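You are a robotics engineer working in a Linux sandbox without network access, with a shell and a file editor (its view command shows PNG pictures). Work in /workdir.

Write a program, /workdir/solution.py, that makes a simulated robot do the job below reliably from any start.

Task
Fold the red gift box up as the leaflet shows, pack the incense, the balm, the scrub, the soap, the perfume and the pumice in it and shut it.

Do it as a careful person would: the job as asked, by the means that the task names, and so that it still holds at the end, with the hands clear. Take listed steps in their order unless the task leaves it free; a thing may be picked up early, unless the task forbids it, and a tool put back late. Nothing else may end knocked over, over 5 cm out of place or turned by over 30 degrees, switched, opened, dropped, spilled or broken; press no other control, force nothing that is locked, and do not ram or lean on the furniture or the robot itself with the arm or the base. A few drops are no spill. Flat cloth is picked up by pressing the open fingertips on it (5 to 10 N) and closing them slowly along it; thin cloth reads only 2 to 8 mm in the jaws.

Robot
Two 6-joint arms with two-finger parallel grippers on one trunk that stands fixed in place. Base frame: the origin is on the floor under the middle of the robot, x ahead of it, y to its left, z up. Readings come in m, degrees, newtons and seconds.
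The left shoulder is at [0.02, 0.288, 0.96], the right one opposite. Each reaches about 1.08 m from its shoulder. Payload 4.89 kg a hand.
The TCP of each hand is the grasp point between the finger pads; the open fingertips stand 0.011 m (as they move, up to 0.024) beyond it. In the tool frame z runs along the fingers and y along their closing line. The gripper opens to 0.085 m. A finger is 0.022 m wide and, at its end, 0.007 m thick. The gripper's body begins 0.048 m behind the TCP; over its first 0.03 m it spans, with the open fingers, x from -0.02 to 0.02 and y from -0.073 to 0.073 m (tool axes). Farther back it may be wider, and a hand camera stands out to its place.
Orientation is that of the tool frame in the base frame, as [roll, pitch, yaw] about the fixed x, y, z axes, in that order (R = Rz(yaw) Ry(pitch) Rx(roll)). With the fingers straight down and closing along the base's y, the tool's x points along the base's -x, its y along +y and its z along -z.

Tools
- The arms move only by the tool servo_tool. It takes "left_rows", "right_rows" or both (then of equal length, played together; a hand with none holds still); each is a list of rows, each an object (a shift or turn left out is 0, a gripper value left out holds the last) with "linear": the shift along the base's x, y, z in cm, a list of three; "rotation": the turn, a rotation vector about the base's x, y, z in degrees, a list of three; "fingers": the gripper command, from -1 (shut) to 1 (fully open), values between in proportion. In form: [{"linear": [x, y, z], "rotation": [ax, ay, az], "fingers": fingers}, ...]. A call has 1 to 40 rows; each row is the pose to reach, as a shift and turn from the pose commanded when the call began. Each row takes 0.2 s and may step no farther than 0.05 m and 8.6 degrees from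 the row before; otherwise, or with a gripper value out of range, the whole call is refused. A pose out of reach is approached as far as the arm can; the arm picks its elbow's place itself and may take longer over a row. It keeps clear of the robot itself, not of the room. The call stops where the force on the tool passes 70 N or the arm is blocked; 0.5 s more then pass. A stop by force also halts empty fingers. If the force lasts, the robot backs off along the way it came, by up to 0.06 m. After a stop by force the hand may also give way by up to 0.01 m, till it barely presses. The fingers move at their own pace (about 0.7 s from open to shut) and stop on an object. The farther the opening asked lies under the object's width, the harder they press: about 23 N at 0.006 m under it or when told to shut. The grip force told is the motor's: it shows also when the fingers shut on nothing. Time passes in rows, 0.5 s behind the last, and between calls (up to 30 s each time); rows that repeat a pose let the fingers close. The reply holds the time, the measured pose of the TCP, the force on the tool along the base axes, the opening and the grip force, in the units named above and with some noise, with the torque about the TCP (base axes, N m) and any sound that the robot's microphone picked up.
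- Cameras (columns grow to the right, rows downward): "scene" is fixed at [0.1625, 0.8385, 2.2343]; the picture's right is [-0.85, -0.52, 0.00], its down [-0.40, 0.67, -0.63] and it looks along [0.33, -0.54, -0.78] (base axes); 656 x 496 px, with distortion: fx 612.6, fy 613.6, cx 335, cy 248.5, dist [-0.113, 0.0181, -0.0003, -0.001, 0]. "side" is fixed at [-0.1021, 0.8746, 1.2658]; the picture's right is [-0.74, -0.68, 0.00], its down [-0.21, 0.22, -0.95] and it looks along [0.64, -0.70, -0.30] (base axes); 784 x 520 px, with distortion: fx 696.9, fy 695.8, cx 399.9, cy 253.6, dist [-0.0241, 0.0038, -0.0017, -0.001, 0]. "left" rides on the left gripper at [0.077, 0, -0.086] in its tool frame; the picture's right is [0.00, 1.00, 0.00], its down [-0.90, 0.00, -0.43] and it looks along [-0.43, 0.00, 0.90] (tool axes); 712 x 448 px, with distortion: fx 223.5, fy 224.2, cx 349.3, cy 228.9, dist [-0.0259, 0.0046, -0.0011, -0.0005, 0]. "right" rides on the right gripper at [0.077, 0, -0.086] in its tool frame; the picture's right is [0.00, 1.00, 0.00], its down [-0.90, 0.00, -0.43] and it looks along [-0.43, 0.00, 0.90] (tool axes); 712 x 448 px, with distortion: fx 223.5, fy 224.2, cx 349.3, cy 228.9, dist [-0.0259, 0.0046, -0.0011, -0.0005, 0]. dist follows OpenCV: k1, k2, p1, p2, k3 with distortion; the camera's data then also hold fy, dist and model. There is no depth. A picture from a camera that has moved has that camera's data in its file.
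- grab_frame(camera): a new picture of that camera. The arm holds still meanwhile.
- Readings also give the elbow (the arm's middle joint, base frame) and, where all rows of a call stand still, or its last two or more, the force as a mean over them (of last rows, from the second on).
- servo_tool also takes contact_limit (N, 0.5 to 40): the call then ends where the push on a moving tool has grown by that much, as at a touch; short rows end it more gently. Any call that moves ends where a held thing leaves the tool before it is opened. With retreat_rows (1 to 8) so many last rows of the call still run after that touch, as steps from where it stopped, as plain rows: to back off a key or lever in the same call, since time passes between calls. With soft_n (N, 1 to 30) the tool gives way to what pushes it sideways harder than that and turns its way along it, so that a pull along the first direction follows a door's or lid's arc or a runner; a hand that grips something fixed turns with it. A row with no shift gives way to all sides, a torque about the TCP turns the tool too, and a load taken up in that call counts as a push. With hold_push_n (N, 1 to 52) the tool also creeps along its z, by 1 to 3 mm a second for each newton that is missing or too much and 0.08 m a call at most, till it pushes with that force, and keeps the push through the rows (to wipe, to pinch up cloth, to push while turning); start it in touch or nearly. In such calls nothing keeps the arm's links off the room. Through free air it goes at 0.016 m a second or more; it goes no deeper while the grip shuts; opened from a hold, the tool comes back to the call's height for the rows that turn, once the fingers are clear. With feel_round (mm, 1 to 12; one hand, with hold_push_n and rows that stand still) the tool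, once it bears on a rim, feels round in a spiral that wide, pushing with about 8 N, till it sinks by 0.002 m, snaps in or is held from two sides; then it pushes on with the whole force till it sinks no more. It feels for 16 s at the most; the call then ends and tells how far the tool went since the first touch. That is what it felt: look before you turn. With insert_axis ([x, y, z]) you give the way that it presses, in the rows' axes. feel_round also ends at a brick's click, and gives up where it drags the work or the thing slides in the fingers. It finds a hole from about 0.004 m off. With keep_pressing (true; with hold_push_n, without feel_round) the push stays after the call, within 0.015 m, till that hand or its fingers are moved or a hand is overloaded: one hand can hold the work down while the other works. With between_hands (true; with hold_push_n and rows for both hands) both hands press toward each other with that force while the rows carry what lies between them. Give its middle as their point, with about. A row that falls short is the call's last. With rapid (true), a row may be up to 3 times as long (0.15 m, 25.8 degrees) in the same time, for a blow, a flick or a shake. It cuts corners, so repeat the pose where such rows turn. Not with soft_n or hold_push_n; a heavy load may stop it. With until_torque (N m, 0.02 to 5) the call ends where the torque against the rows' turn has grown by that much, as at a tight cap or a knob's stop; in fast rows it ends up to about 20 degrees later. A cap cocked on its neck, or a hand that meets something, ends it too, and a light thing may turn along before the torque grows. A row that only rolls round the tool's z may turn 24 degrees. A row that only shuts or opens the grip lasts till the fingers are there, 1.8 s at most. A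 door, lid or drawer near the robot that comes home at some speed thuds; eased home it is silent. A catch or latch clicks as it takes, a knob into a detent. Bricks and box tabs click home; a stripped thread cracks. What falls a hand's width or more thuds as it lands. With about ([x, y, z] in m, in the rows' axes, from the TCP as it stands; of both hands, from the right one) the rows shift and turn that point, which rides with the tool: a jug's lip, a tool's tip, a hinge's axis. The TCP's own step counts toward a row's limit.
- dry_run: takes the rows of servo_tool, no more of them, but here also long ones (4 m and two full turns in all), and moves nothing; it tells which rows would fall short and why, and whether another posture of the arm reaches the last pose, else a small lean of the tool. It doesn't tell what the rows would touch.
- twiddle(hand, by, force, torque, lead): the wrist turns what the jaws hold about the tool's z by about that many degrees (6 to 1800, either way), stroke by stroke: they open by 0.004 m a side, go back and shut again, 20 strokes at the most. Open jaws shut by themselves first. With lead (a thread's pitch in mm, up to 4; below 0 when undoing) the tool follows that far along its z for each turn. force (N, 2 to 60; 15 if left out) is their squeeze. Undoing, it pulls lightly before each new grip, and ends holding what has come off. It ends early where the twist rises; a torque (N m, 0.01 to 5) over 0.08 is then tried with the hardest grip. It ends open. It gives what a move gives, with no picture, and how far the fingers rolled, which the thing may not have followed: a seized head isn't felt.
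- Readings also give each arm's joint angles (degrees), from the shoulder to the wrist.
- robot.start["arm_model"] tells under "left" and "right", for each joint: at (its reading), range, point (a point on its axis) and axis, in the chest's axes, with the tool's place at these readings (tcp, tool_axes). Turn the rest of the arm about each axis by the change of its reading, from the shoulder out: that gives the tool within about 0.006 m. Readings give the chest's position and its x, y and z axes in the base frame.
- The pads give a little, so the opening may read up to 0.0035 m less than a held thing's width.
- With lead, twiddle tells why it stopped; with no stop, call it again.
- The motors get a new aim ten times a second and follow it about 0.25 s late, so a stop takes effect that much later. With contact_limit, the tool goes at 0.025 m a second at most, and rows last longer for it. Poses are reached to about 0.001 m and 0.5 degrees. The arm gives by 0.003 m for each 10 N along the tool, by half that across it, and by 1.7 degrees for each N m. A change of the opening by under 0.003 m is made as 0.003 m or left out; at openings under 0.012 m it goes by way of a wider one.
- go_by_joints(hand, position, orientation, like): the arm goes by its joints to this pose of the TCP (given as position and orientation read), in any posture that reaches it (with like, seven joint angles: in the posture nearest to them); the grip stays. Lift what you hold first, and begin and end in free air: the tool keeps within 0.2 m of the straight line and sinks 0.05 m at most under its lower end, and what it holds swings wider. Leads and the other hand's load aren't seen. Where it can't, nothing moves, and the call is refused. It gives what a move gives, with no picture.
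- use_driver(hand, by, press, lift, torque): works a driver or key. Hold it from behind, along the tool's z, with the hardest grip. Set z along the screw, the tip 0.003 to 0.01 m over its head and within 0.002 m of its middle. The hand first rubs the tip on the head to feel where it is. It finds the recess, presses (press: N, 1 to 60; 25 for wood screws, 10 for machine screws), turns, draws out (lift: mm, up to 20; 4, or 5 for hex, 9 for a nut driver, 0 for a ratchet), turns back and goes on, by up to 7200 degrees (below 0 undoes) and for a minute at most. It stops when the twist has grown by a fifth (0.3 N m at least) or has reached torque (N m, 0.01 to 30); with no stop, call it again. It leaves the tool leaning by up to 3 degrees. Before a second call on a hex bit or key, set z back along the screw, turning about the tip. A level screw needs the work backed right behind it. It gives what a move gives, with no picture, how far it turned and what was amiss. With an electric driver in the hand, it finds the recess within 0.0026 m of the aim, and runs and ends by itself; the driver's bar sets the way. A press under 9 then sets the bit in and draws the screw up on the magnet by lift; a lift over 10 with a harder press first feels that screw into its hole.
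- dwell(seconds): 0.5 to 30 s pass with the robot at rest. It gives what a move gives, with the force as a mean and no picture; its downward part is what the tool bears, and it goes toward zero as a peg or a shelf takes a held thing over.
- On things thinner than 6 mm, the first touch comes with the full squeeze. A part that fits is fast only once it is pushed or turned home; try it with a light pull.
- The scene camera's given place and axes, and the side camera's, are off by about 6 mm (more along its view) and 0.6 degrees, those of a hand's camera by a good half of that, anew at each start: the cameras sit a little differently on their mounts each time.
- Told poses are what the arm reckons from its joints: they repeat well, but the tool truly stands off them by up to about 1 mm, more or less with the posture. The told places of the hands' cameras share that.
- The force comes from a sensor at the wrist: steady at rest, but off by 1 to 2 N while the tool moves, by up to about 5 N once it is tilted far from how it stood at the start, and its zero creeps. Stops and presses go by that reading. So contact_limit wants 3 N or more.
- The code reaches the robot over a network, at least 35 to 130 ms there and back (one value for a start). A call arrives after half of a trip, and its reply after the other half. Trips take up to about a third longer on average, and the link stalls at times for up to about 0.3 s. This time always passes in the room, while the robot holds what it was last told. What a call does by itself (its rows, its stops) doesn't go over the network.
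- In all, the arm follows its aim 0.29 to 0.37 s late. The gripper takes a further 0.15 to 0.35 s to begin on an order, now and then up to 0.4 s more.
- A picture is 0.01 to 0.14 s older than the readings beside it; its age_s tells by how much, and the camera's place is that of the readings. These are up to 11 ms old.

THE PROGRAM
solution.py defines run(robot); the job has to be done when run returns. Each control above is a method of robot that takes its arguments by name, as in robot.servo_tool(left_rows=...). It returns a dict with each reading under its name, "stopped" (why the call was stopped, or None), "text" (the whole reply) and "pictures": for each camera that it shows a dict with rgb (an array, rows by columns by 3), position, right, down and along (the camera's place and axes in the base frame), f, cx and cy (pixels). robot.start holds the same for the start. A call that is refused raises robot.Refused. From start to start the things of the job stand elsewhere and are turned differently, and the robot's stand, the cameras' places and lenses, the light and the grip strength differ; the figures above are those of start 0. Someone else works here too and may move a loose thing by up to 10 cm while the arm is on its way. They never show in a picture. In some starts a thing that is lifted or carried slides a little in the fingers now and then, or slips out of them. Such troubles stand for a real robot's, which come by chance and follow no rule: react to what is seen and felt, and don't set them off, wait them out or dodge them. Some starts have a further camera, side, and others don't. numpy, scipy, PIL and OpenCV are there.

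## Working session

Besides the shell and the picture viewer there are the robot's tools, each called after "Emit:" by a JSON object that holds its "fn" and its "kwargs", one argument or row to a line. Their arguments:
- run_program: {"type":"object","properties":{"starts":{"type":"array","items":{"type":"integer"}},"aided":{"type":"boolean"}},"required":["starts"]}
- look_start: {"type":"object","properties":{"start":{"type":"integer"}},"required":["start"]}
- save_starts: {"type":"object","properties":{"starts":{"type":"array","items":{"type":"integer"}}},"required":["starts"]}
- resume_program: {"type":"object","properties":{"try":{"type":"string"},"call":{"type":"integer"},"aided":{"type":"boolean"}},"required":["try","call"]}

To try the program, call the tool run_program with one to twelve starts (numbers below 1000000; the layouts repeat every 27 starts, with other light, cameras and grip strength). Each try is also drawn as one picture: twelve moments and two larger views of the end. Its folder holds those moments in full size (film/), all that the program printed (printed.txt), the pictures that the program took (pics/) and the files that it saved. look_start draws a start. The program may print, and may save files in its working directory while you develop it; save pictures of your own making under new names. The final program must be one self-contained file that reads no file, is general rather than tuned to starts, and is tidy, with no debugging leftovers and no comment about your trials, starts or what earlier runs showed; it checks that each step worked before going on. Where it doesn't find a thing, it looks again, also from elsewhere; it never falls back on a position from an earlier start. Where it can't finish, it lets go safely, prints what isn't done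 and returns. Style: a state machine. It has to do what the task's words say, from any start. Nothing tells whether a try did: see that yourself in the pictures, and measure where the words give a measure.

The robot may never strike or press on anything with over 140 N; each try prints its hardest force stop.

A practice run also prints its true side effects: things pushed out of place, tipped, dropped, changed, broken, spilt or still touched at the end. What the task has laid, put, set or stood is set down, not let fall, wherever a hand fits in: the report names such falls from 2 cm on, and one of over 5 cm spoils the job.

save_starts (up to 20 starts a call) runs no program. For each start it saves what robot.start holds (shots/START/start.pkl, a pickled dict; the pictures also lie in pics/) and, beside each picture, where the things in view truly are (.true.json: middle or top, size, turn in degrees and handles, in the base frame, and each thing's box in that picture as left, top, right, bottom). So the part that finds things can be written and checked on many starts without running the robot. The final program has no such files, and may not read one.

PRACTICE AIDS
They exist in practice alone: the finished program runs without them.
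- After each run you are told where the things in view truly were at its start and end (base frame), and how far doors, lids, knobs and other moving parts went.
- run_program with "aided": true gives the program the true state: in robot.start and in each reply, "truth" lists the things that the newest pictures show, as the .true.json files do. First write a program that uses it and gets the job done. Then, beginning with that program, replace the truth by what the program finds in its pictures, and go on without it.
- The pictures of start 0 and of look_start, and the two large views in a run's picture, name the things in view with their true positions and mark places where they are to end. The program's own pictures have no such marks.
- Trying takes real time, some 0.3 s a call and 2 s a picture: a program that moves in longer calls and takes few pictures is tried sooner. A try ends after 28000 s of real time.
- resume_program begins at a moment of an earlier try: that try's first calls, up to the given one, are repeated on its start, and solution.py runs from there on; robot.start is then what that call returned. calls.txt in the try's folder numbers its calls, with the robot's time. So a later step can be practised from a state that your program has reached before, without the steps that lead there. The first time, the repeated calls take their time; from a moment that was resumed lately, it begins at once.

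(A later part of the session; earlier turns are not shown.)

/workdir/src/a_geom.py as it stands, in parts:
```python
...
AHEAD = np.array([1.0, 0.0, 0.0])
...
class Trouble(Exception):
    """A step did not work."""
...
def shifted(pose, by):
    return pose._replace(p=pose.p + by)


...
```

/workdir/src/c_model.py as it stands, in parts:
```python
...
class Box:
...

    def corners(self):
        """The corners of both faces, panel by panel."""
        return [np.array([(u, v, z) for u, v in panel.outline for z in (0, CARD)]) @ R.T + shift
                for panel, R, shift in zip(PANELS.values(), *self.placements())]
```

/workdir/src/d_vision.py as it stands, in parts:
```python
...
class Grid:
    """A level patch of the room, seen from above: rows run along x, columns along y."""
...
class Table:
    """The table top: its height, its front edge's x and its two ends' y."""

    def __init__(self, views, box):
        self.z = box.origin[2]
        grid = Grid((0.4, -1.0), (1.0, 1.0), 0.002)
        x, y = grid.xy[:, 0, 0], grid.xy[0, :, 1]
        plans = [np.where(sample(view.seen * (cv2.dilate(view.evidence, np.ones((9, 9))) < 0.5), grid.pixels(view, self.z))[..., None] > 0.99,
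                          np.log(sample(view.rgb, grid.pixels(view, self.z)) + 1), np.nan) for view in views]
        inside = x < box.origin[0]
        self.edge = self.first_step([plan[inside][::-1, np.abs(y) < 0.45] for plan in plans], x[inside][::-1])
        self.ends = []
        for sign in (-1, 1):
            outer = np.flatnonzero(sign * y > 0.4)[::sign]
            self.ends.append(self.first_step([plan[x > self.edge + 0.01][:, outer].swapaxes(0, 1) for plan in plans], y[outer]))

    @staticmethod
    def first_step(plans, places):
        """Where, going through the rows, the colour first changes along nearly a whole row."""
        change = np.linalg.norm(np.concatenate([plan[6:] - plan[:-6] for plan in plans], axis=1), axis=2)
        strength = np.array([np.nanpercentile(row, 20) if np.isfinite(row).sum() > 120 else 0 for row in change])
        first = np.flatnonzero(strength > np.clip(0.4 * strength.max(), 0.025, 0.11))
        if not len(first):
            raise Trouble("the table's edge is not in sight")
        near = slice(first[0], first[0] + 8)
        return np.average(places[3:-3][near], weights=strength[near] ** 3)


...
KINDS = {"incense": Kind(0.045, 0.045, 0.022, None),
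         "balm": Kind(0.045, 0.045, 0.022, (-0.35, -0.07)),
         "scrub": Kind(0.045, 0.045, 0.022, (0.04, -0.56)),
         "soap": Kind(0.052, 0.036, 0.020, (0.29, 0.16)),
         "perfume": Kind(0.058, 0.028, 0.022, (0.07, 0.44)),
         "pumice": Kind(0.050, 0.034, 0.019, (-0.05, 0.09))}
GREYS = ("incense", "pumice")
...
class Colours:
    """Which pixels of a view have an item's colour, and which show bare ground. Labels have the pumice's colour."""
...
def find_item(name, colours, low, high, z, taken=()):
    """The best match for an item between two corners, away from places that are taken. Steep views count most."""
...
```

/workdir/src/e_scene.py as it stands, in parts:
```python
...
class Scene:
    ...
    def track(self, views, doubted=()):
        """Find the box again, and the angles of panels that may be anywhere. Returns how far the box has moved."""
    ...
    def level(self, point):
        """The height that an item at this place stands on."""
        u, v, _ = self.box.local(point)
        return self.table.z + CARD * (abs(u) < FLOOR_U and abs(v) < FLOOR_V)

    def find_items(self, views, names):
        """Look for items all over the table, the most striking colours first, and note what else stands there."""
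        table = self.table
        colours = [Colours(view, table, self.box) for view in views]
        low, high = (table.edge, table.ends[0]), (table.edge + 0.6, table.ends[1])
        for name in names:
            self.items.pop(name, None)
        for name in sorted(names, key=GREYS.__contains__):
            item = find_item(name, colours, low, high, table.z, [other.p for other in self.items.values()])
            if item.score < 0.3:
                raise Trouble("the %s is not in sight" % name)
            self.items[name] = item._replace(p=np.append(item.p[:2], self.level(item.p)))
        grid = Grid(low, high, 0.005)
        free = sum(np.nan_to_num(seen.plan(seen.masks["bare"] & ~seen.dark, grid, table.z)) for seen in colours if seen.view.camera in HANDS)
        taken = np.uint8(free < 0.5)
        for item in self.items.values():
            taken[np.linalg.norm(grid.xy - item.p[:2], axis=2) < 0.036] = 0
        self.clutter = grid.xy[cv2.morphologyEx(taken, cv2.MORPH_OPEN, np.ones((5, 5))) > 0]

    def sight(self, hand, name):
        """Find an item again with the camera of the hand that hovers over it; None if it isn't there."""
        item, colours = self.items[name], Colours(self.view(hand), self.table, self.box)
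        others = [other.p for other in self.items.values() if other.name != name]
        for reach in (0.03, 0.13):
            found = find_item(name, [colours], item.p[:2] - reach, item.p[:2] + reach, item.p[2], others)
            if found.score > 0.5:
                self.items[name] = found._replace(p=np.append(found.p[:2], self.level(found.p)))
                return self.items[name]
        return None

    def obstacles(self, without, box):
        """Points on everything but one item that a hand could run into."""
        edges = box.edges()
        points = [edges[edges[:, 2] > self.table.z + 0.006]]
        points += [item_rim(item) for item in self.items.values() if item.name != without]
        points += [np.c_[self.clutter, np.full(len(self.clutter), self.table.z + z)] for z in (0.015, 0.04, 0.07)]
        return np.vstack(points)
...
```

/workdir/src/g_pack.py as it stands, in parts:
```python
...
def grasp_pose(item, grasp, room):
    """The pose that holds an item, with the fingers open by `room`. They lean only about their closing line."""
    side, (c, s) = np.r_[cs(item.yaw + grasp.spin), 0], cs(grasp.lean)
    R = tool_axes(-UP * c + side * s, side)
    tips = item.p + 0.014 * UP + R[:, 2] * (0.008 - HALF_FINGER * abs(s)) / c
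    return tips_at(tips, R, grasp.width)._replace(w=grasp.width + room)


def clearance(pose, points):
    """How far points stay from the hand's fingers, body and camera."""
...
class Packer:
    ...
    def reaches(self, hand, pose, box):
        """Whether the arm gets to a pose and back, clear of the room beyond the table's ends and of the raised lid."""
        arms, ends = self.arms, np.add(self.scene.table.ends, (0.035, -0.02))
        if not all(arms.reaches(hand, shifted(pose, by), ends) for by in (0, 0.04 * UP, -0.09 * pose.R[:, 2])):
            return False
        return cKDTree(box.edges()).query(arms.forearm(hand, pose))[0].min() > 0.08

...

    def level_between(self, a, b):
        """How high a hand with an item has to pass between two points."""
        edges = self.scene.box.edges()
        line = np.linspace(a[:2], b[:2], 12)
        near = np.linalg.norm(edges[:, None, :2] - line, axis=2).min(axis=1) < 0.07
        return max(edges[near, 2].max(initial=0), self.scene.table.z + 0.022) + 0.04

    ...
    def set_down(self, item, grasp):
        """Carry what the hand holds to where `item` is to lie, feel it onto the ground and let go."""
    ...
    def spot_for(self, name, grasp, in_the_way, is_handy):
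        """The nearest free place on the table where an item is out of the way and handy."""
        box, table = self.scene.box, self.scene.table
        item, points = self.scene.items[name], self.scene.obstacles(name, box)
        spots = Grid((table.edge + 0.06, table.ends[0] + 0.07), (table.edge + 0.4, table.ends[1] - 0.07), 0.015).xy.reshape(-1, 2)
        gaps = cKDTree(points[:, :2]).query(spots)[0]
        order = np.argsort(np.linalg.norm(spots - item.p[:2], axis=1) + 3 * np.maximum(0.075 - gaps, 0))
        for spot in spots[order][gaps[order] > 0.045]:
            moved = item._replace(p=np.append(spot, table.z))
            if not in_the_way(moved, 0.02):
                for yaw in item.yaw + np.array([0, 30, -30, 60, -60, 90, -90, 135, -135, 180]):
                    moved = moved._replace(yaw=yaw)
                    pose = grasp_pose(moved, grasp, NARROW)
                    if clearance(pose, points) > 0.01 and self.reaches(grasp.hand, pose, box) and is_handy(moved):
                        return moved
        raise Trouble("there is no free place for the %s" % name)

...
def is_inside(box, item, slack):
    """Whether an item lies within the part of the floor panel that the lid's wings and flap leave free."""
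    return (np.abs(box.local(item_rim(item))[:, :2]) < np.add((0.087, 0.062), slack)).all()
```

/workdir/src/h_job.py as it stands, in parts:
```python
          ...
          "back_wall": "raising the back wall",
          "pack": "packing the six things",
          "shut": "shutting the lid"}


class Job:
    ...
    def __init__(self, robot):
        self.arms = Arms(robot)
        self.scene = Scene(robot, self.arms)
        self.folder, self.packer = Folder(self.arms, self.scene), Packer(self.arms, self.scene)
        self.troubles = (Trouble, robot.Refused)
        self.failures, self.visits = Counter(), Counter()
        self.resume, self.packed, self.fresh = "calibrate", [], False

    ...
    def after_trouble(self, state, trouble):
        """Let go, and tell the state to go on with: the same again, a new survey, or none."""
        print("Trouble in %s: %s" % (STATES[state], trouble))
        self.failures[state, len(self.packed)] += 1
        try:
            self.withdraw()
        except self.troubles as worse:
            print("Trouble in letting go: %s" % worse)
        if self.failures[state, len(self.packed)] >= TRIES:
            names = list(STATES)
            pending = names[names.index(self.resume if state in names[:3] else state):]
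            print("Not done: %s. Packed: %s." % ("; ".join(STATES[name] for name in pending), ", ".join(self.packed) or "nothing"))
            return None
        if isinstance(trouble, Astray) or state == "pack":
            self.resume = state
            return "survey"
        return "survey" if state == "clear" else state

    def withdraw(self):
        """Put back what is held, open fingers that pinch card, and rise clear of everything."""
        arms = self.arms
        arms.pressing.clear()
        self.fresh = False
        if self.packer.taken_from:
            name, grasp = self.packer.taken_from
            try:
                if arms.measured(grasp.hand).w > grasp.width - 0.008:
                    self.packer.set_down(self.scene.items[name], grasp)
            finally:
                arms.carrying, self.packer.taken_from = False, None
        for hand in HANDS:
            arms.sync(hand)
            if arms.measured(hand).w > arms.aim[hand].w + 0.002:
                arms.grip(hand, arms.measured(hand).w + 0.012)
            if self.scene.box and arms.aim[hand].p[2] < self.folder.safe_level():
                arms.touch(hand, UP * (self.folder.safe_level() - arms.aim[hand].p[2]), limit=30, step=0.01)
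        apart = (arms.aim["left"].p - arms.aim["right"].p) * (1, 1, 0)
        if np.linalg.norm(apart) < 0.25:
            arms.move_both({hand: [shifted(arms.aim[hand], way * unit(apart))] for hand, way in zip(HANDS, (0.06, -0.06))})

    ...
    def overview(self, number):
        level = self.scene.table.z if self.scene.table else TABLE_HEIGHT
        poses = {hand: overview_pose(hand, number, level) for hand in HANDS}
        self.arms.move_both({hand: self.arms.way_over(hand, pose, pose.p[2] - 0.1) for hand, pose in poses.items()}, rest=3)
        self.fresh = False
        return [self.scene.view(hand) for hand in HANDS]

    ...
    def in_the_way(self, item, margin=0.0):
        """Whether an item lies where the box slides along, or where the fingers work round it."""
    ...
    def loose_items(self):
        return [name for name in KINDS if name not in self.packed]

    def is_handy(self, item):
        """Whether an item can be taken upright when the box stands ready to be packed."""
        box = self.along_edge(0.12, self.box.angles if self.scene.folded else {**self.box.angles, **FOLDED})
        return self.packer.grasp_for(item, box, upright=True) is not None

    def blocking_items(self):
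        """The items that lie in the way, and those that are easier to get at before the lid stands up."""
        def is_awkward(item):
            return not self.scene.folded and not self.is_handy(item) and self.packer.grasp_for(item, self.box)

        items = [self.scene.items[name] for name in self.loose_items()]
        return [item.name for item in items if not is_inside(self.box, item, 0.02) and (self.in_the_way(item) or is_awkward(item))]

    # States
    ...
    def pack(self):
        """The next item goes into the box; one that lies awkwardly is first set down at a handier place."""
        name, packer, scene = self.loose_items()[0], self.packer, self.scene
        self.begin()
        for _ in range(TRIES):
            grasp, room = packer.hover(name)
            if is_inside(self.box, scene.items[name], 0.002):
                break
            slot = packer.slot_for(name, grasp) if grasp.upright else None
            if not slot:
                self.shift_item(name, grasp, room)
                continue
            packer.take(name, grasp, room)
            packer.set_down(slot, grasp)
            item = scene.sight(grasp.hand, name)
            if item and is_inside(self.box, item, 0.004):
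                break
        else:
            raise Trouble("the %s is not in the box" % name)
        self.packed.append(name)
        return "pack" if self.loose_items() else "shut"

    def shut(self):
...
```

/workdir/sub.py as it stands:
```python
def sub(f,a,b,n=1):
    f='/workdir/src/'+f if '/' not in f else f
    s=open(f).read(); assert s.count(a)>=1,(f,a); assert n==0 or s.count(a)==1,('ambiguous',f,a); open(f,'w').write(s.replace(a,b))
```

```bash
cd /workdir && python3 - <<'P'
from sub import sub
sub('e_scene.py','''    def find_items(self, views, names):
        """Look for items all over the table, the most striking colours first, and note what else stands there."""
        table = self.table
        colours = [Colours(view, table, self.box) for view in views]
        low, high = (table.edge, table.ends[0]), (table.edge + 0.6, table.ends[1])
        for name in names:
            self.items.pop(name, None)
        for name in sorted(names, key=GREYS.__contains__):
            item = find_item(name, colours, low, high, table.z, [other.p for other in self.items.values()])
            if item.score < 0.3:
                raise Trouble("the %s is not in sight" % name)
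            self.items[name] = item._replace(p=np.append(item.p[:2], self.level(item.p)))
        grid = Grid(low, high, 0.005)
''','''    def search(self, name, colours, low, high):
        """The best match for an item between two corners, where no other item is known to lie."""
        others = [other.p for other in self.items.values() if other.name != name]
        item = find_item(name, colours, low, high, self.level(np.r_[np.add(low, high) / 2, 0]), others)
        return item._replace(p=np.append(item.p[:2], self.level(item.p)))

    def find_items(self, views, names):
        """Look for items all over the table, the most striking colours first, and note what else stands there."""
        table = self.table
        colours = [Colours(view, table, self.box) for view in views]
        for name in names:
            self.items.pop(name, None)
        for name in sorted(names, key=GREYS.__contains__):
            item = self.search(name, colours, *table.corners())
            if item.score < 0.3:
                raise Trouble("the %s is not in sight" % name)
            self.items[name] = item
        grid = Grid(*table.corners(), 0.005)
''')
sub('e_scene.py','''        others = [other.p for other in self.items.values() if other.name != name]
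        for reach in (0.03, 0.13):
            found = find_item(name, [colours], item.p[:2] - reach, item.p[:2] + reach, item.p[2], others)
            if found.score > 0.5:
                self.items[name] = found._replace(p=np.append(found.p[:2], self.level(found.p)))
                return self.items[name]
        return None
''','''        for reach in (0.03, 0.13):
            found = self.search(name, [colours], item.p[:2] - reach, item.p[:2] + reach)
            if found.score > 0.5:
                self.items[name] = found
                return found
        return None

    def strays(self, views):
        """The items that are plainly seen outside the box."""
        colours = [Colours(view, self.table, self.box) for view in views]
        found = [self.search(name, colours, *self.table.corners()) for name in KINDS]
        return [item.name for item in found if item.score > 0.55 and not is_inside(self.box, item, 0.02)]
''')
sub('d_vision.py','''    @staticmethod
    def first_step''','''    def corners(self):
        return (self.edge, self.ends[0]), (self.edge + 0.6, self.ends[1])

    @staticmethod
    def first_step''')
sub('g_pack.py','''and self.reaches(grasp.hand, pose, box) and is_handy(moved):
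                        return moved''','''and self.reaches(grasp.hand, pose, box):
                        if all(is_handy(shifted(moved, by * AHEAD)) for by in (0.02, 0)):
                            return moved''')
sub('h_job.py','''          "pack": "packing the six things",
''','''          "pack": "packing the six things",
          "inspect": "checking that nothing is left out",
''')
sub('h_job.py','''self.resume, self.packed, self.fresh = "calibrate", [], False''','''self.resume, self.packed, self.dropped, self.fresh = "calibrate", [], set(), False''')
sub('h_job.py','''        if isinstance(trouble, Astray) or state == "pack":
            self.resume = state
            return "survey"
''','''        if isinstance(trouble, Astray) or state in ("pack", "inspect"):
            self.resume = "pack" if self.scene.folded and self.loose_items() else state
            return "survey"
''')
sub('h_job.py','''                    self.packer.set_down(self.scene.items[name], grasp)
            finally''','''                    self.packer.set_down(self.scene.items[name], grasp)
                else:
                    self.dropped.add(name)
            finally''')
sub('h_job.py','''        return [item.name for item in items if not is_inside(self.box, item, 0.02) and (self.in_the_way(item) or is_awkward(item))]
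''','''        items = [item for item in items if not (self.scene.folded and is_inside(self.box, item, 0.02))]
        return [item.name for item in items if self.in_the_way(item) or is_awkward(item)]
''')
sub('h_job.py','''            if is_inside(self.box, scene.items[name], 0.002):
                break
''','''            redo = name in self.dropped and grasp.upright and packer.has_room(name, grasp, room)
            if is_inside(self.box, scene.items[name], 0.002) and not redo:
                break
            self.dropped.discard(name)
''')
sub('h_job.py','''        """The next item goes into the box; one that lies awkwardly is first set down at a handier place."""''',
'''        """The next item goes into the box, by way of a handier place if need be. One that fell in is laid in anew."""''')
sub('h_job.py','''        return "pack" if self.loose_items() else "shut"
''','''        return "pack" if self.loose_items() else "inspect"

    def inspect(self):
        views = self.overview(0)
        self.scene.track(views)
        strays = self.scene.strays(views)
        self.packed = [name for name in self.packed if name not in strays]
        if strays:
            raise Trouble("the %s lies outside the box" % " and the ".join(strays))
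        return "shut"
''')
sub('g_pack.py','''    def level_between(self, a, b):''','''    def has_room(self, name, grasp, room):
        scene = self.scene
        return clearance(grasp_pose(scene.items[name], grasp, room), scene.obstacles(name, scene.box)) > 0

    def level_between(self, a, b):''')
P
grep -n "level(" src/e_scene.py; ./mk.sh dev; cd dev; python3 t18.py | tail -32
```

```text
45:    def level(self, point):
53:        item = find_item(name, colours, low, high, self.level(np.r_[np.add(low, high) / 2, 0]), others)
54:        return item._replace(p=np.append(item.p[:2], self.level(item.p)))
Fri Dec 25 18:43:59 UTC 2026
0 incense (0, 0.045)->[0.17 0.01] perfume (0, 0.028)->[-0.03 -0.11] pumice (0, 0.034)->[ 0.03 -0.17] left: [] 0.2s
1 soap (0, 0.036)->[-0.04 -0.04] left: [] 1.9s 
      perfume (1.05 -0.22 172) no grasp
2 incense (0, 0.045)->[-0.01  0.06] left: [] 0.4s
3 left: [] 1.7s
4 soap (0, 0.036)->[ 0.12 -0.07] left: [] 0.3s
5 incense (0, 0.045)->[0.11 0.  ] balm (0, 0.045)->[-0.02  0.07] left: [] 0.2s
6 incense (0, 0.045)->[-0.01  0.05] soap (-20, 0.036)->[ 0.01 -0.01] perfume (0, 0.028)->[-0.07 -0.05] left: [] 1.3s 
      soap (1.09 -0.15 53) no grasp
7 incense (0, 0.045)->[0.01 0.09] balm (0, 0.045)->[0.04 0.03] pumice (0, 0.034)->[ 0.  -0.1] left: [] 0.2s
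8 incense (0, 0.045)->[-0.01  0.24] balm (0, 0.045)->[0.   0.04] left: [] 0.2s
9 left: [] 0.8s
10 balm (0, 0.045)->[0.11 0.  ] left: [] 0.8s
11 soap (-20, 0.052)->[-0.01  0.01] perfume (0, 0.028)->[ 0.   -0.13] pumice (-10, 0.05)->[-0.02  0.  ] left: [] 1.6s
12 incense (0, 0.045)->[0.   0.06] left: [] 0.3s
13 pumice (-10, 0.05)->[-0.03  0.03] left: [] 1.0s
14 scrub (0, 0.045)->[0.01 0.08] pumice (-20, 0.05)->[-0.07 -0.07] left: [] 1.1s
15 left: [] 0.4s
16 incense (0, 0.045)->[0.   0.12] perfume (-30, 0.028)->[-0.1  -0.03] pumice (0, 0.034)->[-0.02 -0.13] left: [] 1.4s
17 pumice (0, 0.034)->[-0.02 -0.04] left: [] 0.7s
18 incense (0, 0.045)->[-0.01  0.08] scrub (0, 0.045)->[-0.05  0.16] left: [] 0.4s
19 left: [] 0.7s
20 scrub (0, 0.045)->[-0.01  0.03] pumice (-20, 0.05)->[-0.02 -0.01] left: [] 1.6s
21 soap (0, 0.036)->[-0.   -0.07] perfume (0, 0.028)->[ 0.09 -0.04] left: [] 0.3s
22 incense (0, 0.045)->[ 0.03 -0.  ] balm (0, 0.045)->[-0.    0.14] left: [] 0.3s
23 pumice (0, 0.034)->[ 0.13 -0.11] left: [] 2.1s
24 incense (0, 0.045)->[0.01 0.04] scrub (0, 0.045)->[0.01 0.2 ] perfume (0, 0.028)->[ 0.02 -0.08] left: [] 0.2s
25 incense (0, 0.045)->[-0.   0.1] soap (-10, 0.052)->[-0. -0.] left: [] 1.1s
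26 pumice (0, 0.034)->[-0.   -0.05] left: [] 1.9s
[696   2]
```

Emit:
{"fn": "run_program", "kwargs": {
  "starts": [2,5,10,12,13,15,17,18,19,21,22,26],
  "aided": true
}}

```text
start 2: the program ran to its end; ended at 1035 s after 462 calls; force stops 0; side effects: none; picture: runs/046_start2/film.png
truly, at the start (base frame, m): red gift box middle [0.779, 0.007, 0.741], turned 177.0 degrees; incense middle [0.77, 0.267, 0.751], turned 22.0 degrees; red gift box inside top [0.779, 0.005, 0.743], turned 177.0 degrees; balm middle [0.898, 0.388, 0.751], turned 151.0 degrees; scrub middle [0.947, 0.276, 0.751], turned -88.0 degrees; soap middle [0.766, -0.461, 0.75], turned 28.0 degrees; perfume middle [0.832, -0.363, 0.751], turned 36.0 degrees; pumice middle [0.97, -0.352, 0.749], turned -153.0 degrees; red gift box right front ear middle [0.659, 0.121, 0.741], turned to -0.0 degrees (shut 90.0, open 0.0); red gift box right side middle [0.653, 0.013, 0.741], turned to 0.0 degrees (shut 90.0, open 0.0); red gift box right lid wing middle [0.653, -0.197, 0.741], turned to 0.0 degrees (shut 90.0, open 0.0); red gift box inner wall middle [0.787, 0.168, 0.741], turned to -0.0 degrees (shut 90.0, open 0.0); red gift box wall top middle [0.786, 0.141, 0.741], turned to -0.0 degrees (shut 90.0, open 0.0); red gift box front wall middle [0.785, 0.113, 0.741], turned to -0.0 degrees (shut 90.0, open 0.0); red gift box right back ear middle [0.648, -0.092, 0.741], turned to 0.0 degrees (shut 90.0, open 0.0); red gift box lid middle [0.769, -0.2, 0.741], turned to 0.0 degrees (shut 90.0, open 0.0)
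truly, at the end (base frame, m): red gift box middle [0.754, 0.04, 0.741], turned 180.0 degrees; incense middle [0.809, 0.016, 0.754], turned -158.0 degrees; red gift box inside top [0.754, 0.038, 0.743], turned 180.0 degrees; balm middle [0.754, 0.008, 0.754], turned -28.0 degrees; scrub middle [0.7, 0.016, 0.754], turned 92.0 degrees; soap middle [0.805, 0.074, 0.753], turned 92.0 degrees; perfume middle [0.755, 0.071, 0.754], turned 89.0 degrees; pumice middle [0.705, 0.073, 0.752], turned -90.0 degrees; red gift box wall top middle [0.754, 0.118, 0.79], turned to 91.4 degrees (shut 90.0, open 0.0); red gift box front wall middle [0.754, 0.122, 0.766], turned to 89.4 degrees (shut 90.0, open 0.0); red gift box lid flap middle [0.754, 0.11, 0.77], turned to 86.9 degrees (shut 90.0, open 0.0); red gift box right front ear middle [0.682, 0.118, 0.766], turned to 89.6 degrees (shut 90.0, open 0.0); red gift box inner wall middle [0.754, 0.115, 0.766], turned to 87.8 degrees (shut 90.0, open 0.0); red gift box left front ear middle [0.826, 0.118, 0.766], turned to 89.6 degrees (shut 90.0, open 0.0)
truly, parts that move: red gift box right front ear turns from 90 (shut) to 0 (open) degrees: -0 at the start, -29.8 to 167.3 on the way, 89.6 at the end; red gift box right side turns from 90 (shut) to 0 (open) degrees: 0 at the start, 0 to 147.8 on the way, 89.6 at the end; red gift box right lid wing turns from 90 (shut) to 0 (open) degrees: 0 at the start, 0 to 172 on the way, 91.1 at the end; red gift box inner wall turns from 90 (shut) to 0 (open) degrees: -0 at the start, -0 to 111.2 on the way, 87.8 at the end; red gift box wall top turns from 90 (shut) to 0 (open) degrees: -0 at the start, -0 to 94.9 on the way, 91.4 at the end; red gift box front wall turns from 90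 (shut) to 0 (open) degrees: -0 at the start, -0.1 to 90.7 on the way, 89.4 at the end; red gift box right back ear turns from 90 (shut) to 0 (open) degrees: 0 at the start, -29.8 to 166.9 on the way, 89.4 at the end; red gift box lid turns from 90 (shut) to 0 (open) degrees: 0 at the start, -0.2 to 92.7 on the way, 92.7 at the end
Trouble in packing the six things: the perfume is not between the fingers
Done: the box is folded, packed and shut.

start 5: the program ran to its end; ended at 1004 s after 444 calls; force stops 0; side effects: none; picture: runs/046_start5/film.png
truly, at the start (base frame, m): red gift box middle [0.772, -0.075, 0.741], turned -179.0 degrees; incense middle [0.772, 0.184, 0.751], turned 31.0 degrees; red gift box inside top [0.772, -0.077, 0.743], turned -179.0 degrees; balm middle [0.659, 0.251, 0.751], turned -18.0 degrees; scrub middle [0.75, 0.316, 0.751], turned -98.0 degrees; soap middle [0.645, -0.472, 0.75], turned -19.0 degrees; perfume middle [0.742, -0.459, 0.751], turned 146.0 degrees; pumice middle [0.8, -0.557, 0.749], turned 115.0 degrees; red gift box right front ear middle [0.643, 0.029, 0.741], turned to -0.0 degrees (shut 90.0, open 0.0); red gift box right lid wing middle [0.661, -0.288, 0.741], turned to 0.0 degrees (shut 90.0, open 0.0); red gift box right side middle [0.646, -0.078, 0.741], turned to 0.0 degrees (shut 90.0, open 0.0); red gift box inner wall middle [0.768, 0.087, 0.741], turned to -0.0 degrees (shut 90.0, open 0.0); red gift box right back ear middle [0.648, -0.184, 0.741], turned to 0.0 degrees (shut 90.0, open 0.0); red gift box wall top middle [0.769, 0.059, 0.741], turned to -0.0 degrees (shut 90.0, open 0.0); red gift box front wall middle [0.769, 0.031, 0.741], turned to -0.0 degrees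 (shut 90.0, open 0.0); red gift box lid flap middle [0.779, -0.379, 0.741], turned to 0.0 degrees (shut 90.0, open 0.0)
truly, at the end (base frame, m): red gift box middle [0.703, 0.04, 0.741], turned 180.0 degrees; incense middle [0.757, 0.019, 0.754], turned -150.0 degrees; red gift box inside top [0.703, 0.038, 0.743], turned 180.0 degrees; balm middle [0.701, 0.011, 0.754], turned 161.0 degrees; scrub middle [0.648, 0.018, 0.754], turned 81.0 degrees; soap middle [0.751, 0.075, 0.753], turned 90.0 degrees; perfume middle [0.702, 0.073, 0.754], turned -90.0 degrees; pumice middle [0.653, 0.076, 0.752], turned -90.0 degrees; red gift box wall top middle [0.703, 0.119, 0.79], turned to 92.5 degrees (shut 90.0, open 0.0); red gift box front wall middle [0.703, 0.122, 0.766], turned to 89.4 degrees (shut 90.0, open 0.0); red gift box lid flap middle [0.703, 0.11, 0.77], turned to 86.9 degrees (shut 90.0, open 0.0); red gift box inner wall middle [0.703, 0.115, 0.766], turned to 86.7 degrees (shut 90.0, open 0.0); red gift box left front ear middle [0.775, 0.119, 0.765], turned to 89.6 degrees (shut 90.0, open 0.0); red gift box right front ear middle [0.631, 0.119, 0.766], turned to 89.6 degrees (shut 90.0, open 0.0)
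truly, parts that move: red gift box right front ear turns from 90 (shut) to 0 (open) degrees: -0 at the start, -29.1 to 165.9 on the way, 89.6 at the end; red gift box right lid wing turns from 90 (shut) to 0 (open) degrees: 0 at the start, 0 to 172 on the way, 90.4 at the end; red gift box right side turns from 90 (shut) to 0 (open) degrees: 0 at the start, 0 to 147.7 on the way, 89.7 at the end; red gift box inner wall turns from 90 (shut) to 0 (open) degrees: -0 at the start, -0 to 110.9 on the way, 86.7 at the end; red gift box right back ear turns from 90 (shut) to 0 (open) degrees: 0 at the start, -29.1 to 166.3 on the way, 89.4 at the end; red gift box wall top turns from 90 (shut) to 0 (open) degrees: -0 at the start, -0.3 to 94.9 on the way, 92.5 at the end; red gift box front wall turns from 90 (shut) to 0 (open) degrees: -0 at the start, -0 to 90.7 on the way, 89.4 at the end; red gift box lid flap turns from 90 (shut) to 0 (open) degrees: 0 at the start, 0 to 104.9 on the way, 86.9 at the end
Done: the box is folded, packed and shut.

start 10: the program ran to its end; ended at 948 s after 433 calls; force stops 0; side effects: none; picture: runs/046_start10/film.png
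truly, at the start (base frame, m): red gift box middle [0.757, -0.048, 0.741], turned -178.0 degrees; incense middle [0.99, 0.283, 0.751], turned -175.0 degrees; red gift box inside top [0.757, -0.05, 0.743], turned -178.0 degrees; balm middle [0.769, 0.198, 0.751], turned 155.0 degrees; scrub middle [0.847, 0.362, 0.751], turned -80.0 degrees; soap middle [0.67, -0.426, 0.75], turned 157.0 degrees; perfume middle [0.789, -0.487, 0.751], turned -99.0 degrees; pumice middle [1.013, -0.375, 0.749], turned 123.0 degrees; red gift box right lid wing middle [0.648, -0.262, 0.741], turned to 0.0 degrees (shut 90.0, open 0.0); red gift box right back ear middle [0.635, -0.158, 0.741], turned to 0.0 degrees (shut 90.0, open 0.0); red gift box right front ear middle [0.628, 0.055, 0.741], turned to -0.0 degrees (shut 90.0, open 0.0); red gift box lid flap middle [0.767, -0.352, 0.741], turned to 0.0 degrees (shut 90.0, open 0.0); red gift box lid middle [0.764, -0.255, 0.741], turned to 0.0 degrees (shut 90.0, open 0.0); red gift box inner wall middle [0.752, 0.113, 0.741], turned to -0.0 degrees (shut 90.0, open 0.0); red gift box wall top middle [0.753, 0.086, 0.741], turned to -0.0 degrees (shut 90.0, open 0.0); red gift box back wall middle [0.761, -0.154, 0.741], turned to -0.0 degrees (shut 90.0, open 0.0)
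truly, at the end (base frame, m): red gift box middle [0.752, 0.041, 0.741], turned 180.0 degrees; incense middle [0.804, 0.021, 0.754], turned 5.0 degrees; red gift box inside top [0.752, 0.039, 0.743], turned 180.0 degrees; balm middle [0.75, 0.012, 0.754], turned -25.0 degrees; scrub middle [0.697, 0.02, 0.754], turned 99.0 degrees; soap middle [0.802, 0.077, 0.753], turned -90.0 degrees; perfume middle [0.751, 0.074, 0.754], turned -90.0 degrees; pumice middle [0.702, 0.076, 0.752], turned 90.0 degrees; red gift box wall top middle [0.752, 0.12, 0.79], turned to 92.3 degrees (shut 90.0, open 0.0); red gift box front wall middle [0.752, 0.123, 0.766], turned to 89.4 degrees (shut 90.0, open 0.0); red gift box lid flap middle [0.752, 0.111, 0.77], turned to 87.0 degrees (shut 90.0, open 0.0); red gift box right front ear middle [0.68, 0.12, 0.766], turned to 89.6 degrees (shut 90.0, open 0.0); red gift box inner wall middle [0.752, 0.116, 0.766], turned to 86.9 degrees (shut 90.0, open 0.0); red gift box left front ear middle [0.824, 0.119, 0.765], turned to 89.6 degrees (shut 90.0, open 0.0)
truly, parts that move: red gift box right lid wing turns from 90 (shut) to 0 (open) degrees: 0 at the start, 0 to 172 on the way, 89.9 at the end; red gift box right back ear turns from 90 (shut) to 0 (open) degrees: 0 at the start, -30.3 to 166.8 on the way, 89.4 at the end; red gift box right front ear turns from 90 (shut) to 0 (open) degrees: -0 at the start, -30.3 to 167.5 on the way, 89.6 at the end; red gift box lid flap turns from 90 (shut) to 0 (open) degrees: 0 at the start, 0 to 102.5 on the way, 87 at the end; red gift box lid turns from 90 (shut) to 0 (open) degrees: 0 at the start, -0.3 to 92.7 on the way, 92.7 at the end; red gift box inner wall turns from 90 (shut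) to 0 (open) degrees: -0 at the start, -0 to 110.5 on the way, 86.9 at the end; red gift box wall top turns from 90 (shut) to 0 (open) degrees: -0 at the start, -0 to 94.6 on the way, 92.3 at the end; red gift box back wall turns from 90 (shut) to 0 (open) degrees: -0 at the start, -0.1 to 90.5 on the way, 87.4 at the end
Done: the box is folded, packed and shut.

start 12: the program ran to its end; ended at 974 s after 439 calls; force stops 0; side effects: none; picture: runs/046_start12/film.png
truly, at the start (base frame, m): red gift box middle [0.79, 0.013, 0.741], turned 172.0 degrees; incense middle [0.667, 0.267, 0.751], turned 55.0 degrees; red gift box inside top [0.79, 0.011, 0.743], turned 172.0 degrees; balm middle [0.867, 0.275, 0.751], turned -132.0 degrees; scrub middle [0.829, 0.376, 0.751], turned -58.0 degrees; soap middle [0.63, -0.366, 0.75], turned 133.0 degrees; perfume middle [0.947, -0.225, 0.751], turned -126.0 degrees; pumice middle [0.757, -0.391, 0.749], turned -38.0 degrees; red gift box inner wall middle [0.813, 0.173, 0.741], turned to -0.0 degrees (shut 90.0, open 0.0); red gift box right front ear middle [0.681, 0.137, 0.741], turned to -0.0 degrees (shut 90.0, open 0.0); red gift box wall top middle [0.809, 0.146, 0.741], turned to -0.0 degrees (shut 90.0, open 0.0); red gift box right lid wing middle [0.645, -0.179, 0.741], turned to 0.0 degrees (shut 90.0, open 0.0); red gift box front wall middle [0.805, 0.118, 0.741], turned to -0.0 degrees (shut 90.0, open 0.0); red gift box lid flap middle [0.746, -0.288, 0.741], turned to 0.0 degrees (shut 90.0, open 0.0); red gift box lid middle [0.76, -0.192, 0.741], turned to 0.0 degrees (shut 90.0, open 0.0); red gift box right back ear middle [0.65, -0.074, 0.741], turned to 0.0 degrees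 (shut 90.0, open 0.0)
truly, at the end (base frame, m): red gift box middle [0.701, 0.04, 0.741], turned 180.0 degrees; incense middle [0.756, 0.016, 0.754], turned -124.0 degrees; red gift box inside top [0.701, 0.038, 0.743], turned 180.0 degrees; balm middle [0.702, 0.009, 0.754], turned 47.0 degrees; scrub middle [0.647, 0.017, 0.754], turned 122.0 degrees; soap middle [0.749, 0.075, 0.753], turned -89.0 degrees; perfume middle [0.701, 0.07, 0.754], turned -90.0 degrees; pumice middle [0.652, 0.074, 0.752], turned 90.0 degrees; red gift box wall top middle [0.701, 0.118, 0.79], turned to 91.0 degrees (shut 90.0, open 0.0); red gift box front wall middle [0.701, 0.122, 0.766], turned to 89.4 degrees (shut 90.0, open 0.0); red gift box lid flap middle [0.701, 0.11, 0.77], turned to 86.9 degrees (shut 90.0, open 0.0); red gift box inner wall middle [0.701, 0.115, 0.766], turned to 88.1 degrees (shut 90.0, open 0.0); red gift box left front ear middle [0.773, 0.118, 0.765], turned to 89.6 degrees (shut 90.0, open 0.0); red gift box right front ear middle [0.628, 0.118, 0.766], turned to 89.6 degrees (shut 90.0, open 0.0)
truly, parts that move: red gift box inner wall turns from 90 (shut) to 0 (open) degrees: -0 at the start, -0 to 110.8 on the way, 88.1 at the end; red gift box right front ear turns from 90 (shut) to 0 (open) degrees: -0 at the start, -34.6 to 166.3 on the way, 89.6 at the end; red gift box wall top turns from 90 (shut) to 0 (open) degrees: -0 at the start, -0 to 95 on the way, 91 at the end; red gift box right lid wing turns from 90 (shut) to 0 (open) degrees: 0 at the start, 0 to 172 on the way, 90 at the end; red gift box front wall turns from 90 (shut) to 0 (open) degrees: -0 at the start, -0 to 90.8 on the way, 89.4 at the end; red gift box lid flap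 turns from 90 (shut) to 0 (open) degrees: 0 at the start, 0 to 108.4 on the way, 86.9 at the end; red gift box lid turns from 90 (shut) to 0 (open) degrees: 0 at the start, -0.2 to 92.7 on the way, 92.7 at the end; red gift box right back ear turns from 90 (shut) to 0 (open) degrees: 0 at the start, -34.6 to 165.6 on the way, 89.4 at the end
Trouble in sliding the box to where it is worked on: the box's outline is not where the red is
Done: the box is folded, packed and shut.

start 13: the program ran to its end; ended at 1071 s after 473 calls; force stops 0; side effects: none; picture: runs/046_start13/film.png
truly, at the start (base frame, m): red gift box middle [0.768, -0.119, 0.741], turned 4.0 degrees; incense middle [0.764, 0.436, 0.751], turned -51.0 degrees; red gift box inside top [0.768, -0.117, 0.743], turned 4.0 degrees; balm middle [0.65, 0.372, 0.751], turned 130.0 degrees; scrub middle [0.877, 0.357, 0.751], turned -42.0 degrees; soap middle [0.632, -0.355, 0.75], turned 7.0 degrees; perfume middle [0.792, -0.351, 0.751], turned 33.0 degrees; pumice middle [1.004, -0.407, 0.749], turned -124.0 degrees; red gift box left front ear middle [0.649, -0.234, 0.741], turned to -0.0 degrees (shut 90.0, open 0.0); red gift box inner wall middle [0.779, -0.28, 0.741], turned to -0.0 degrees (shut 90.0, open 0.0); red gift box lid flap middle [0.748, 0.184, 0.741], turned to 0.0 degrees (shut 90.0, open 0.0); red gift box wall top middle [0.777, -0.253, 0.741], turned to -0.0 degrees (shut 90.0, open 0.0); red gift box front wall middle [0.775, -0.225, 0.741], turned to -0.0 degrees (shut 90.0, open 0.0); red gift box left side middle [0.642, -0.127, 0.741], turned to 0.0 degrees (shut 90.0, open 0.0); red gift box left lid wing middle [0.639, 0.083, 0.741],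 turned to 0.0 degrees (shut 90.0, open 0.0); red gift box lid middle [0.754, 0.088, 0.741], turned to 0.0 degrees (shut 90.0, open 0.0)
truly, at the end (base frame, m): red gift box middle [0.703, -0.04, 0.741], turned 0.0 degrees; incense middle [0.757, -0.017, 0.754], turned -44.0 degrees; red gift box inside top [0.703, -0.038, 0.743], turned 0.0 degrees; balm middle [0.701, -0.009, 0.754], turned 130.0 degrees; scrub middle [0.646, -0.018, 0.754], turned -42.0 degrees; soap middle [0.753, -0.074, 0.753], turned -90.0 degrees; perfume middle [0.703, -0.07, 0.754], turned -90.0 degrees; pumice middle [0.654, -0.074, 0.752], turned 90.0 degrees; red gift box wall top middle [0.703, -0.118, 0.79], turned to 91.3 degrees (shut 90.0, open 0.0); red gift box front wall middle [0.703, -0.122, 0.766], turned to 89.4 degrees (shut 90.0, open 0.0); red gift box lid flap middle [0.703, -0.11, 0.77], turned to 87.0 degrees (shut 90.0, open 0.0); red gift box inner wall middle [0.703, -0.114, 0.766], turned to 87.8 degrees (shut 90.0, open 0.0); red gift box right front ear middle [0.775, -0.118, 0.765], turned to 89.6 degrees (shut 90.0, open 0.0); red gift box left front ear middle [0.63, -0.118, 0.766], turned to 89.6 degrees (shut 90.0, open 0.0)
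truly, parts that move: red gift box left front ear turns from 90 (shut) to 0 (open) degrees: -0 at the start, -36.6 to 166.5 on the way, 89.6 at the end; red gift box inner wall turns from 90 (shut) to 0 (open) degrees: -0 at the start, -0 to 110.9 on the way, 87.8 at the end; red gift box lid flap turns from 90 (shut) to 0 (open) degrees: 0 at the start, 0 to 105.2 on the way, 87 at the end; red gift box wall top turns from 90 (shut) to 0 (open) degrees: -0 at the start, -0 to 95 on the way, 91.3 at the end; red gift box front wall turns from 90 (shut) to 0 (open) degrees: -0 at the start, -0 to 90.8 on the way, 89.4 at the end; red gift box left side turns from 90 (shut) to 0 (open) degrees: 0 at the start, 0 to 149.5 on the way, 89.6 at the end; red gift box left lid wing turns from 90 (shut) to 0 (open) degrees: 0 at the start, 0 to 172 on the way, 90.4 at the end; red gift box lid turns from 90 (shut) to 0 (open) degrees: 0 at the start, -0.2 to 92.6 on the way, 92.6 at the end
Trouble in packing the six things: the incense is not between the fingers
Done: the box is folded, packed and shut.

start 15: the program ran to its end; ended at 1032 s after 469 calls; force stops 0; side effects: none; picture: runs/046_start15/film.png
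truly, at the start (base frame, m): red gift box middle [0.804, -0.008, 0.741], turned 160.0 degrees; incense middle [0.652, 0.295, 0.751], turned -18.0 degrees; red gift box inside top [0.804, -0.009, 0.743], turned 160.0 degrees; balm middle [0.72, 0.403, 0.751], turned 130.0 degrees; scrub middle [0.858, 0.238, 0.751], turned -156.0 degrees; soap middle [0.764, -0.424, 0.75], turned 68.0 degrees; perfume middle [0.958, -0.438, 0.751], turned 104.0 degrees; pumice middle [0.958, -0.348, 0.749], turned -180.0 degrees; door middle [-0.05, -0.672, 0.999], turned to 0.0 degrees (shut 0.0, open 100.0); red gift box right front ear middle [0.724, 0.137, 0.741], turned to -0.0 degrees (shut 90.0, open 0.0); red gift box right side middle [0.686, 0.037, 0.741], turned to 0.0 degrees (shut 90.0, open 0.0); red gift box right back ear middle [0.649, -0.063, 0.741], turned to 0.0 degrees (shut 90.0, open 0.0)
truly, at the end (base frame, m): red gift box middle [0.703, 0.041, 0.741], turned 180.0 degrees; incense middle [0.756, 0.019, 0.754], turned 160.0 degrees; red gift box inside top [0.703, 0.04, 0.743], turned 180.0 degrees; balm middle [0.702, 0.012, 0.754], turned -50.0 degrees; scrub middle [0.647, 0.02, 0.754], turned 24.0 degrees; soap middle [0.751, 0.076, 0.753], turned 89.0 degrees; perfume middle [0.702, 0.074, 0.754], turned -91.0 degrees; pumice middle [0.653, 0.077, 0.752], turned -91.0 degrees; red gift box wall top middle [0.703, 0.12, 0.79], turned to 91.3 degrees (shut 90.0, open 0.0); red gift box front wall middle [0.703, 0.123, 0.766], turned to 89.4 degrees (shut 90.0, open 0.0); red gift box lid flap middle [0.703, 0.112, 0.77], turned to 87.0 degrees (shut 90.0, open 0.0); red gift box inner wall middle [0.703, 0.116, 0.766], turned to 87.8 degrees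 (shut 90.0, open 0.0); red gift box left front ear middle [0.774, 0.12, 0.765], turned to 89.6 degrees (shut 90.0, open 0.0); red gift box right front ear middle [0.63, 0.12, 0.766], turned to 89.6 degrees (shut 90.0, open 0.0)
truly, parts that move: door turns from 0 (shut) to 100 (open) degrees: 0 at the start, 0 to 0 on the way, 0 at the end; red gift box right front ear turns from 90 (shut) to 0 (open) degrees: -0 at the start, -31.2 to 165.9 on the way, 89.6 at the end; red gift box right side turns from 90 (shut) to 0 (open) degrees: 0 at the start, 0 to 148.2 on the way, 89.6 at the end; red gift box right back ear turns from 90 (shut) to 0 (open) degrees: 0 at the start, -31.1 to 167.2 on the way, 89.4 at the end; red gift box lid flap turns from 90 (shut) to 0 (open) degrees: 0 at the start, 0 to 108 on the way, 87 at the end; red gift box lid turns from 90 (shut) to 0 (open) degrees: 0 at the start, -0.3 to 92.7 on the way, 92.7 at the end; red gift box left lid wing turns from 90 (shut) to 0 (open) degrees: 0 at the start, 0 to 172 on the way, 94.5 at the end; red gift box back wall turns from 90 (shut) to 0 (open) degrees: -0 at the start, -0.1 to 90.5 on the way, 87.4 at the end
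Done: the box is folded, packed and shut.

start 17: the program ran to its end; ended at 1003 s after 439 calls; force stops 0; side effects: none; picture: runs/046_start17/film.png
truly, at the start (base frame, m): red gift box middle [0.777, 0.057, 0.741], turned 171.0 degrees; incense middle [0.783, 0.298, 0.751], turned -138.0 degrees; red gift box inside top [0.777, 0.056, 0.743], turned 171.0 degrees; balm middle [0.981, 0.271, 0.751], turned 177.0 degrees; scrub middle [0.911, 0.31, 0.751], turned -18.0 degrees; soap middle [0.904, -0.351, 0.75], turned 22.0 degrees; perfume middle [0.716, -0.403, 0.751], turned -126.0 degrees; pumice middle [0.834, -0.347, 0.749], turned -81.0 degrees; red gift box right front ear middle [0.668, 0.182, 0.741], turned to -0.0 degrees (shut 90.0, open 0.0); red gift box lid flap middle [0.731, -0.243, 0.741], turned to 0.0 degrees (shut 90.0, open 0.0); red gift box lid middle [0.746, -0.148, 0.741], turned to -0.0 degrees (shut 90.0, open 0.0); red gift box right lid wing middle [0.631, -0.133, 0.741], turned to 0.0 degrees (shut 90.0, open 0.0); red gift box right side middle [0.652, 0.076, 0.741], turned to 0.0 degrees (shut 90.0, open 0.0); red gift box left lid wing middle [0.86, -0.168, 0.741], turned to 0.0 degrees (shut 90.0, open 0.0); red gift box inner wall middle [0.801, 0.217, 0.741], turned to -0.0 degrees (shut 90.0, open 0.0); red gift box wall top middle [0.797, 0.19, 0.741], turned to -0.0 degrees (shut 90.0, open 0.0)
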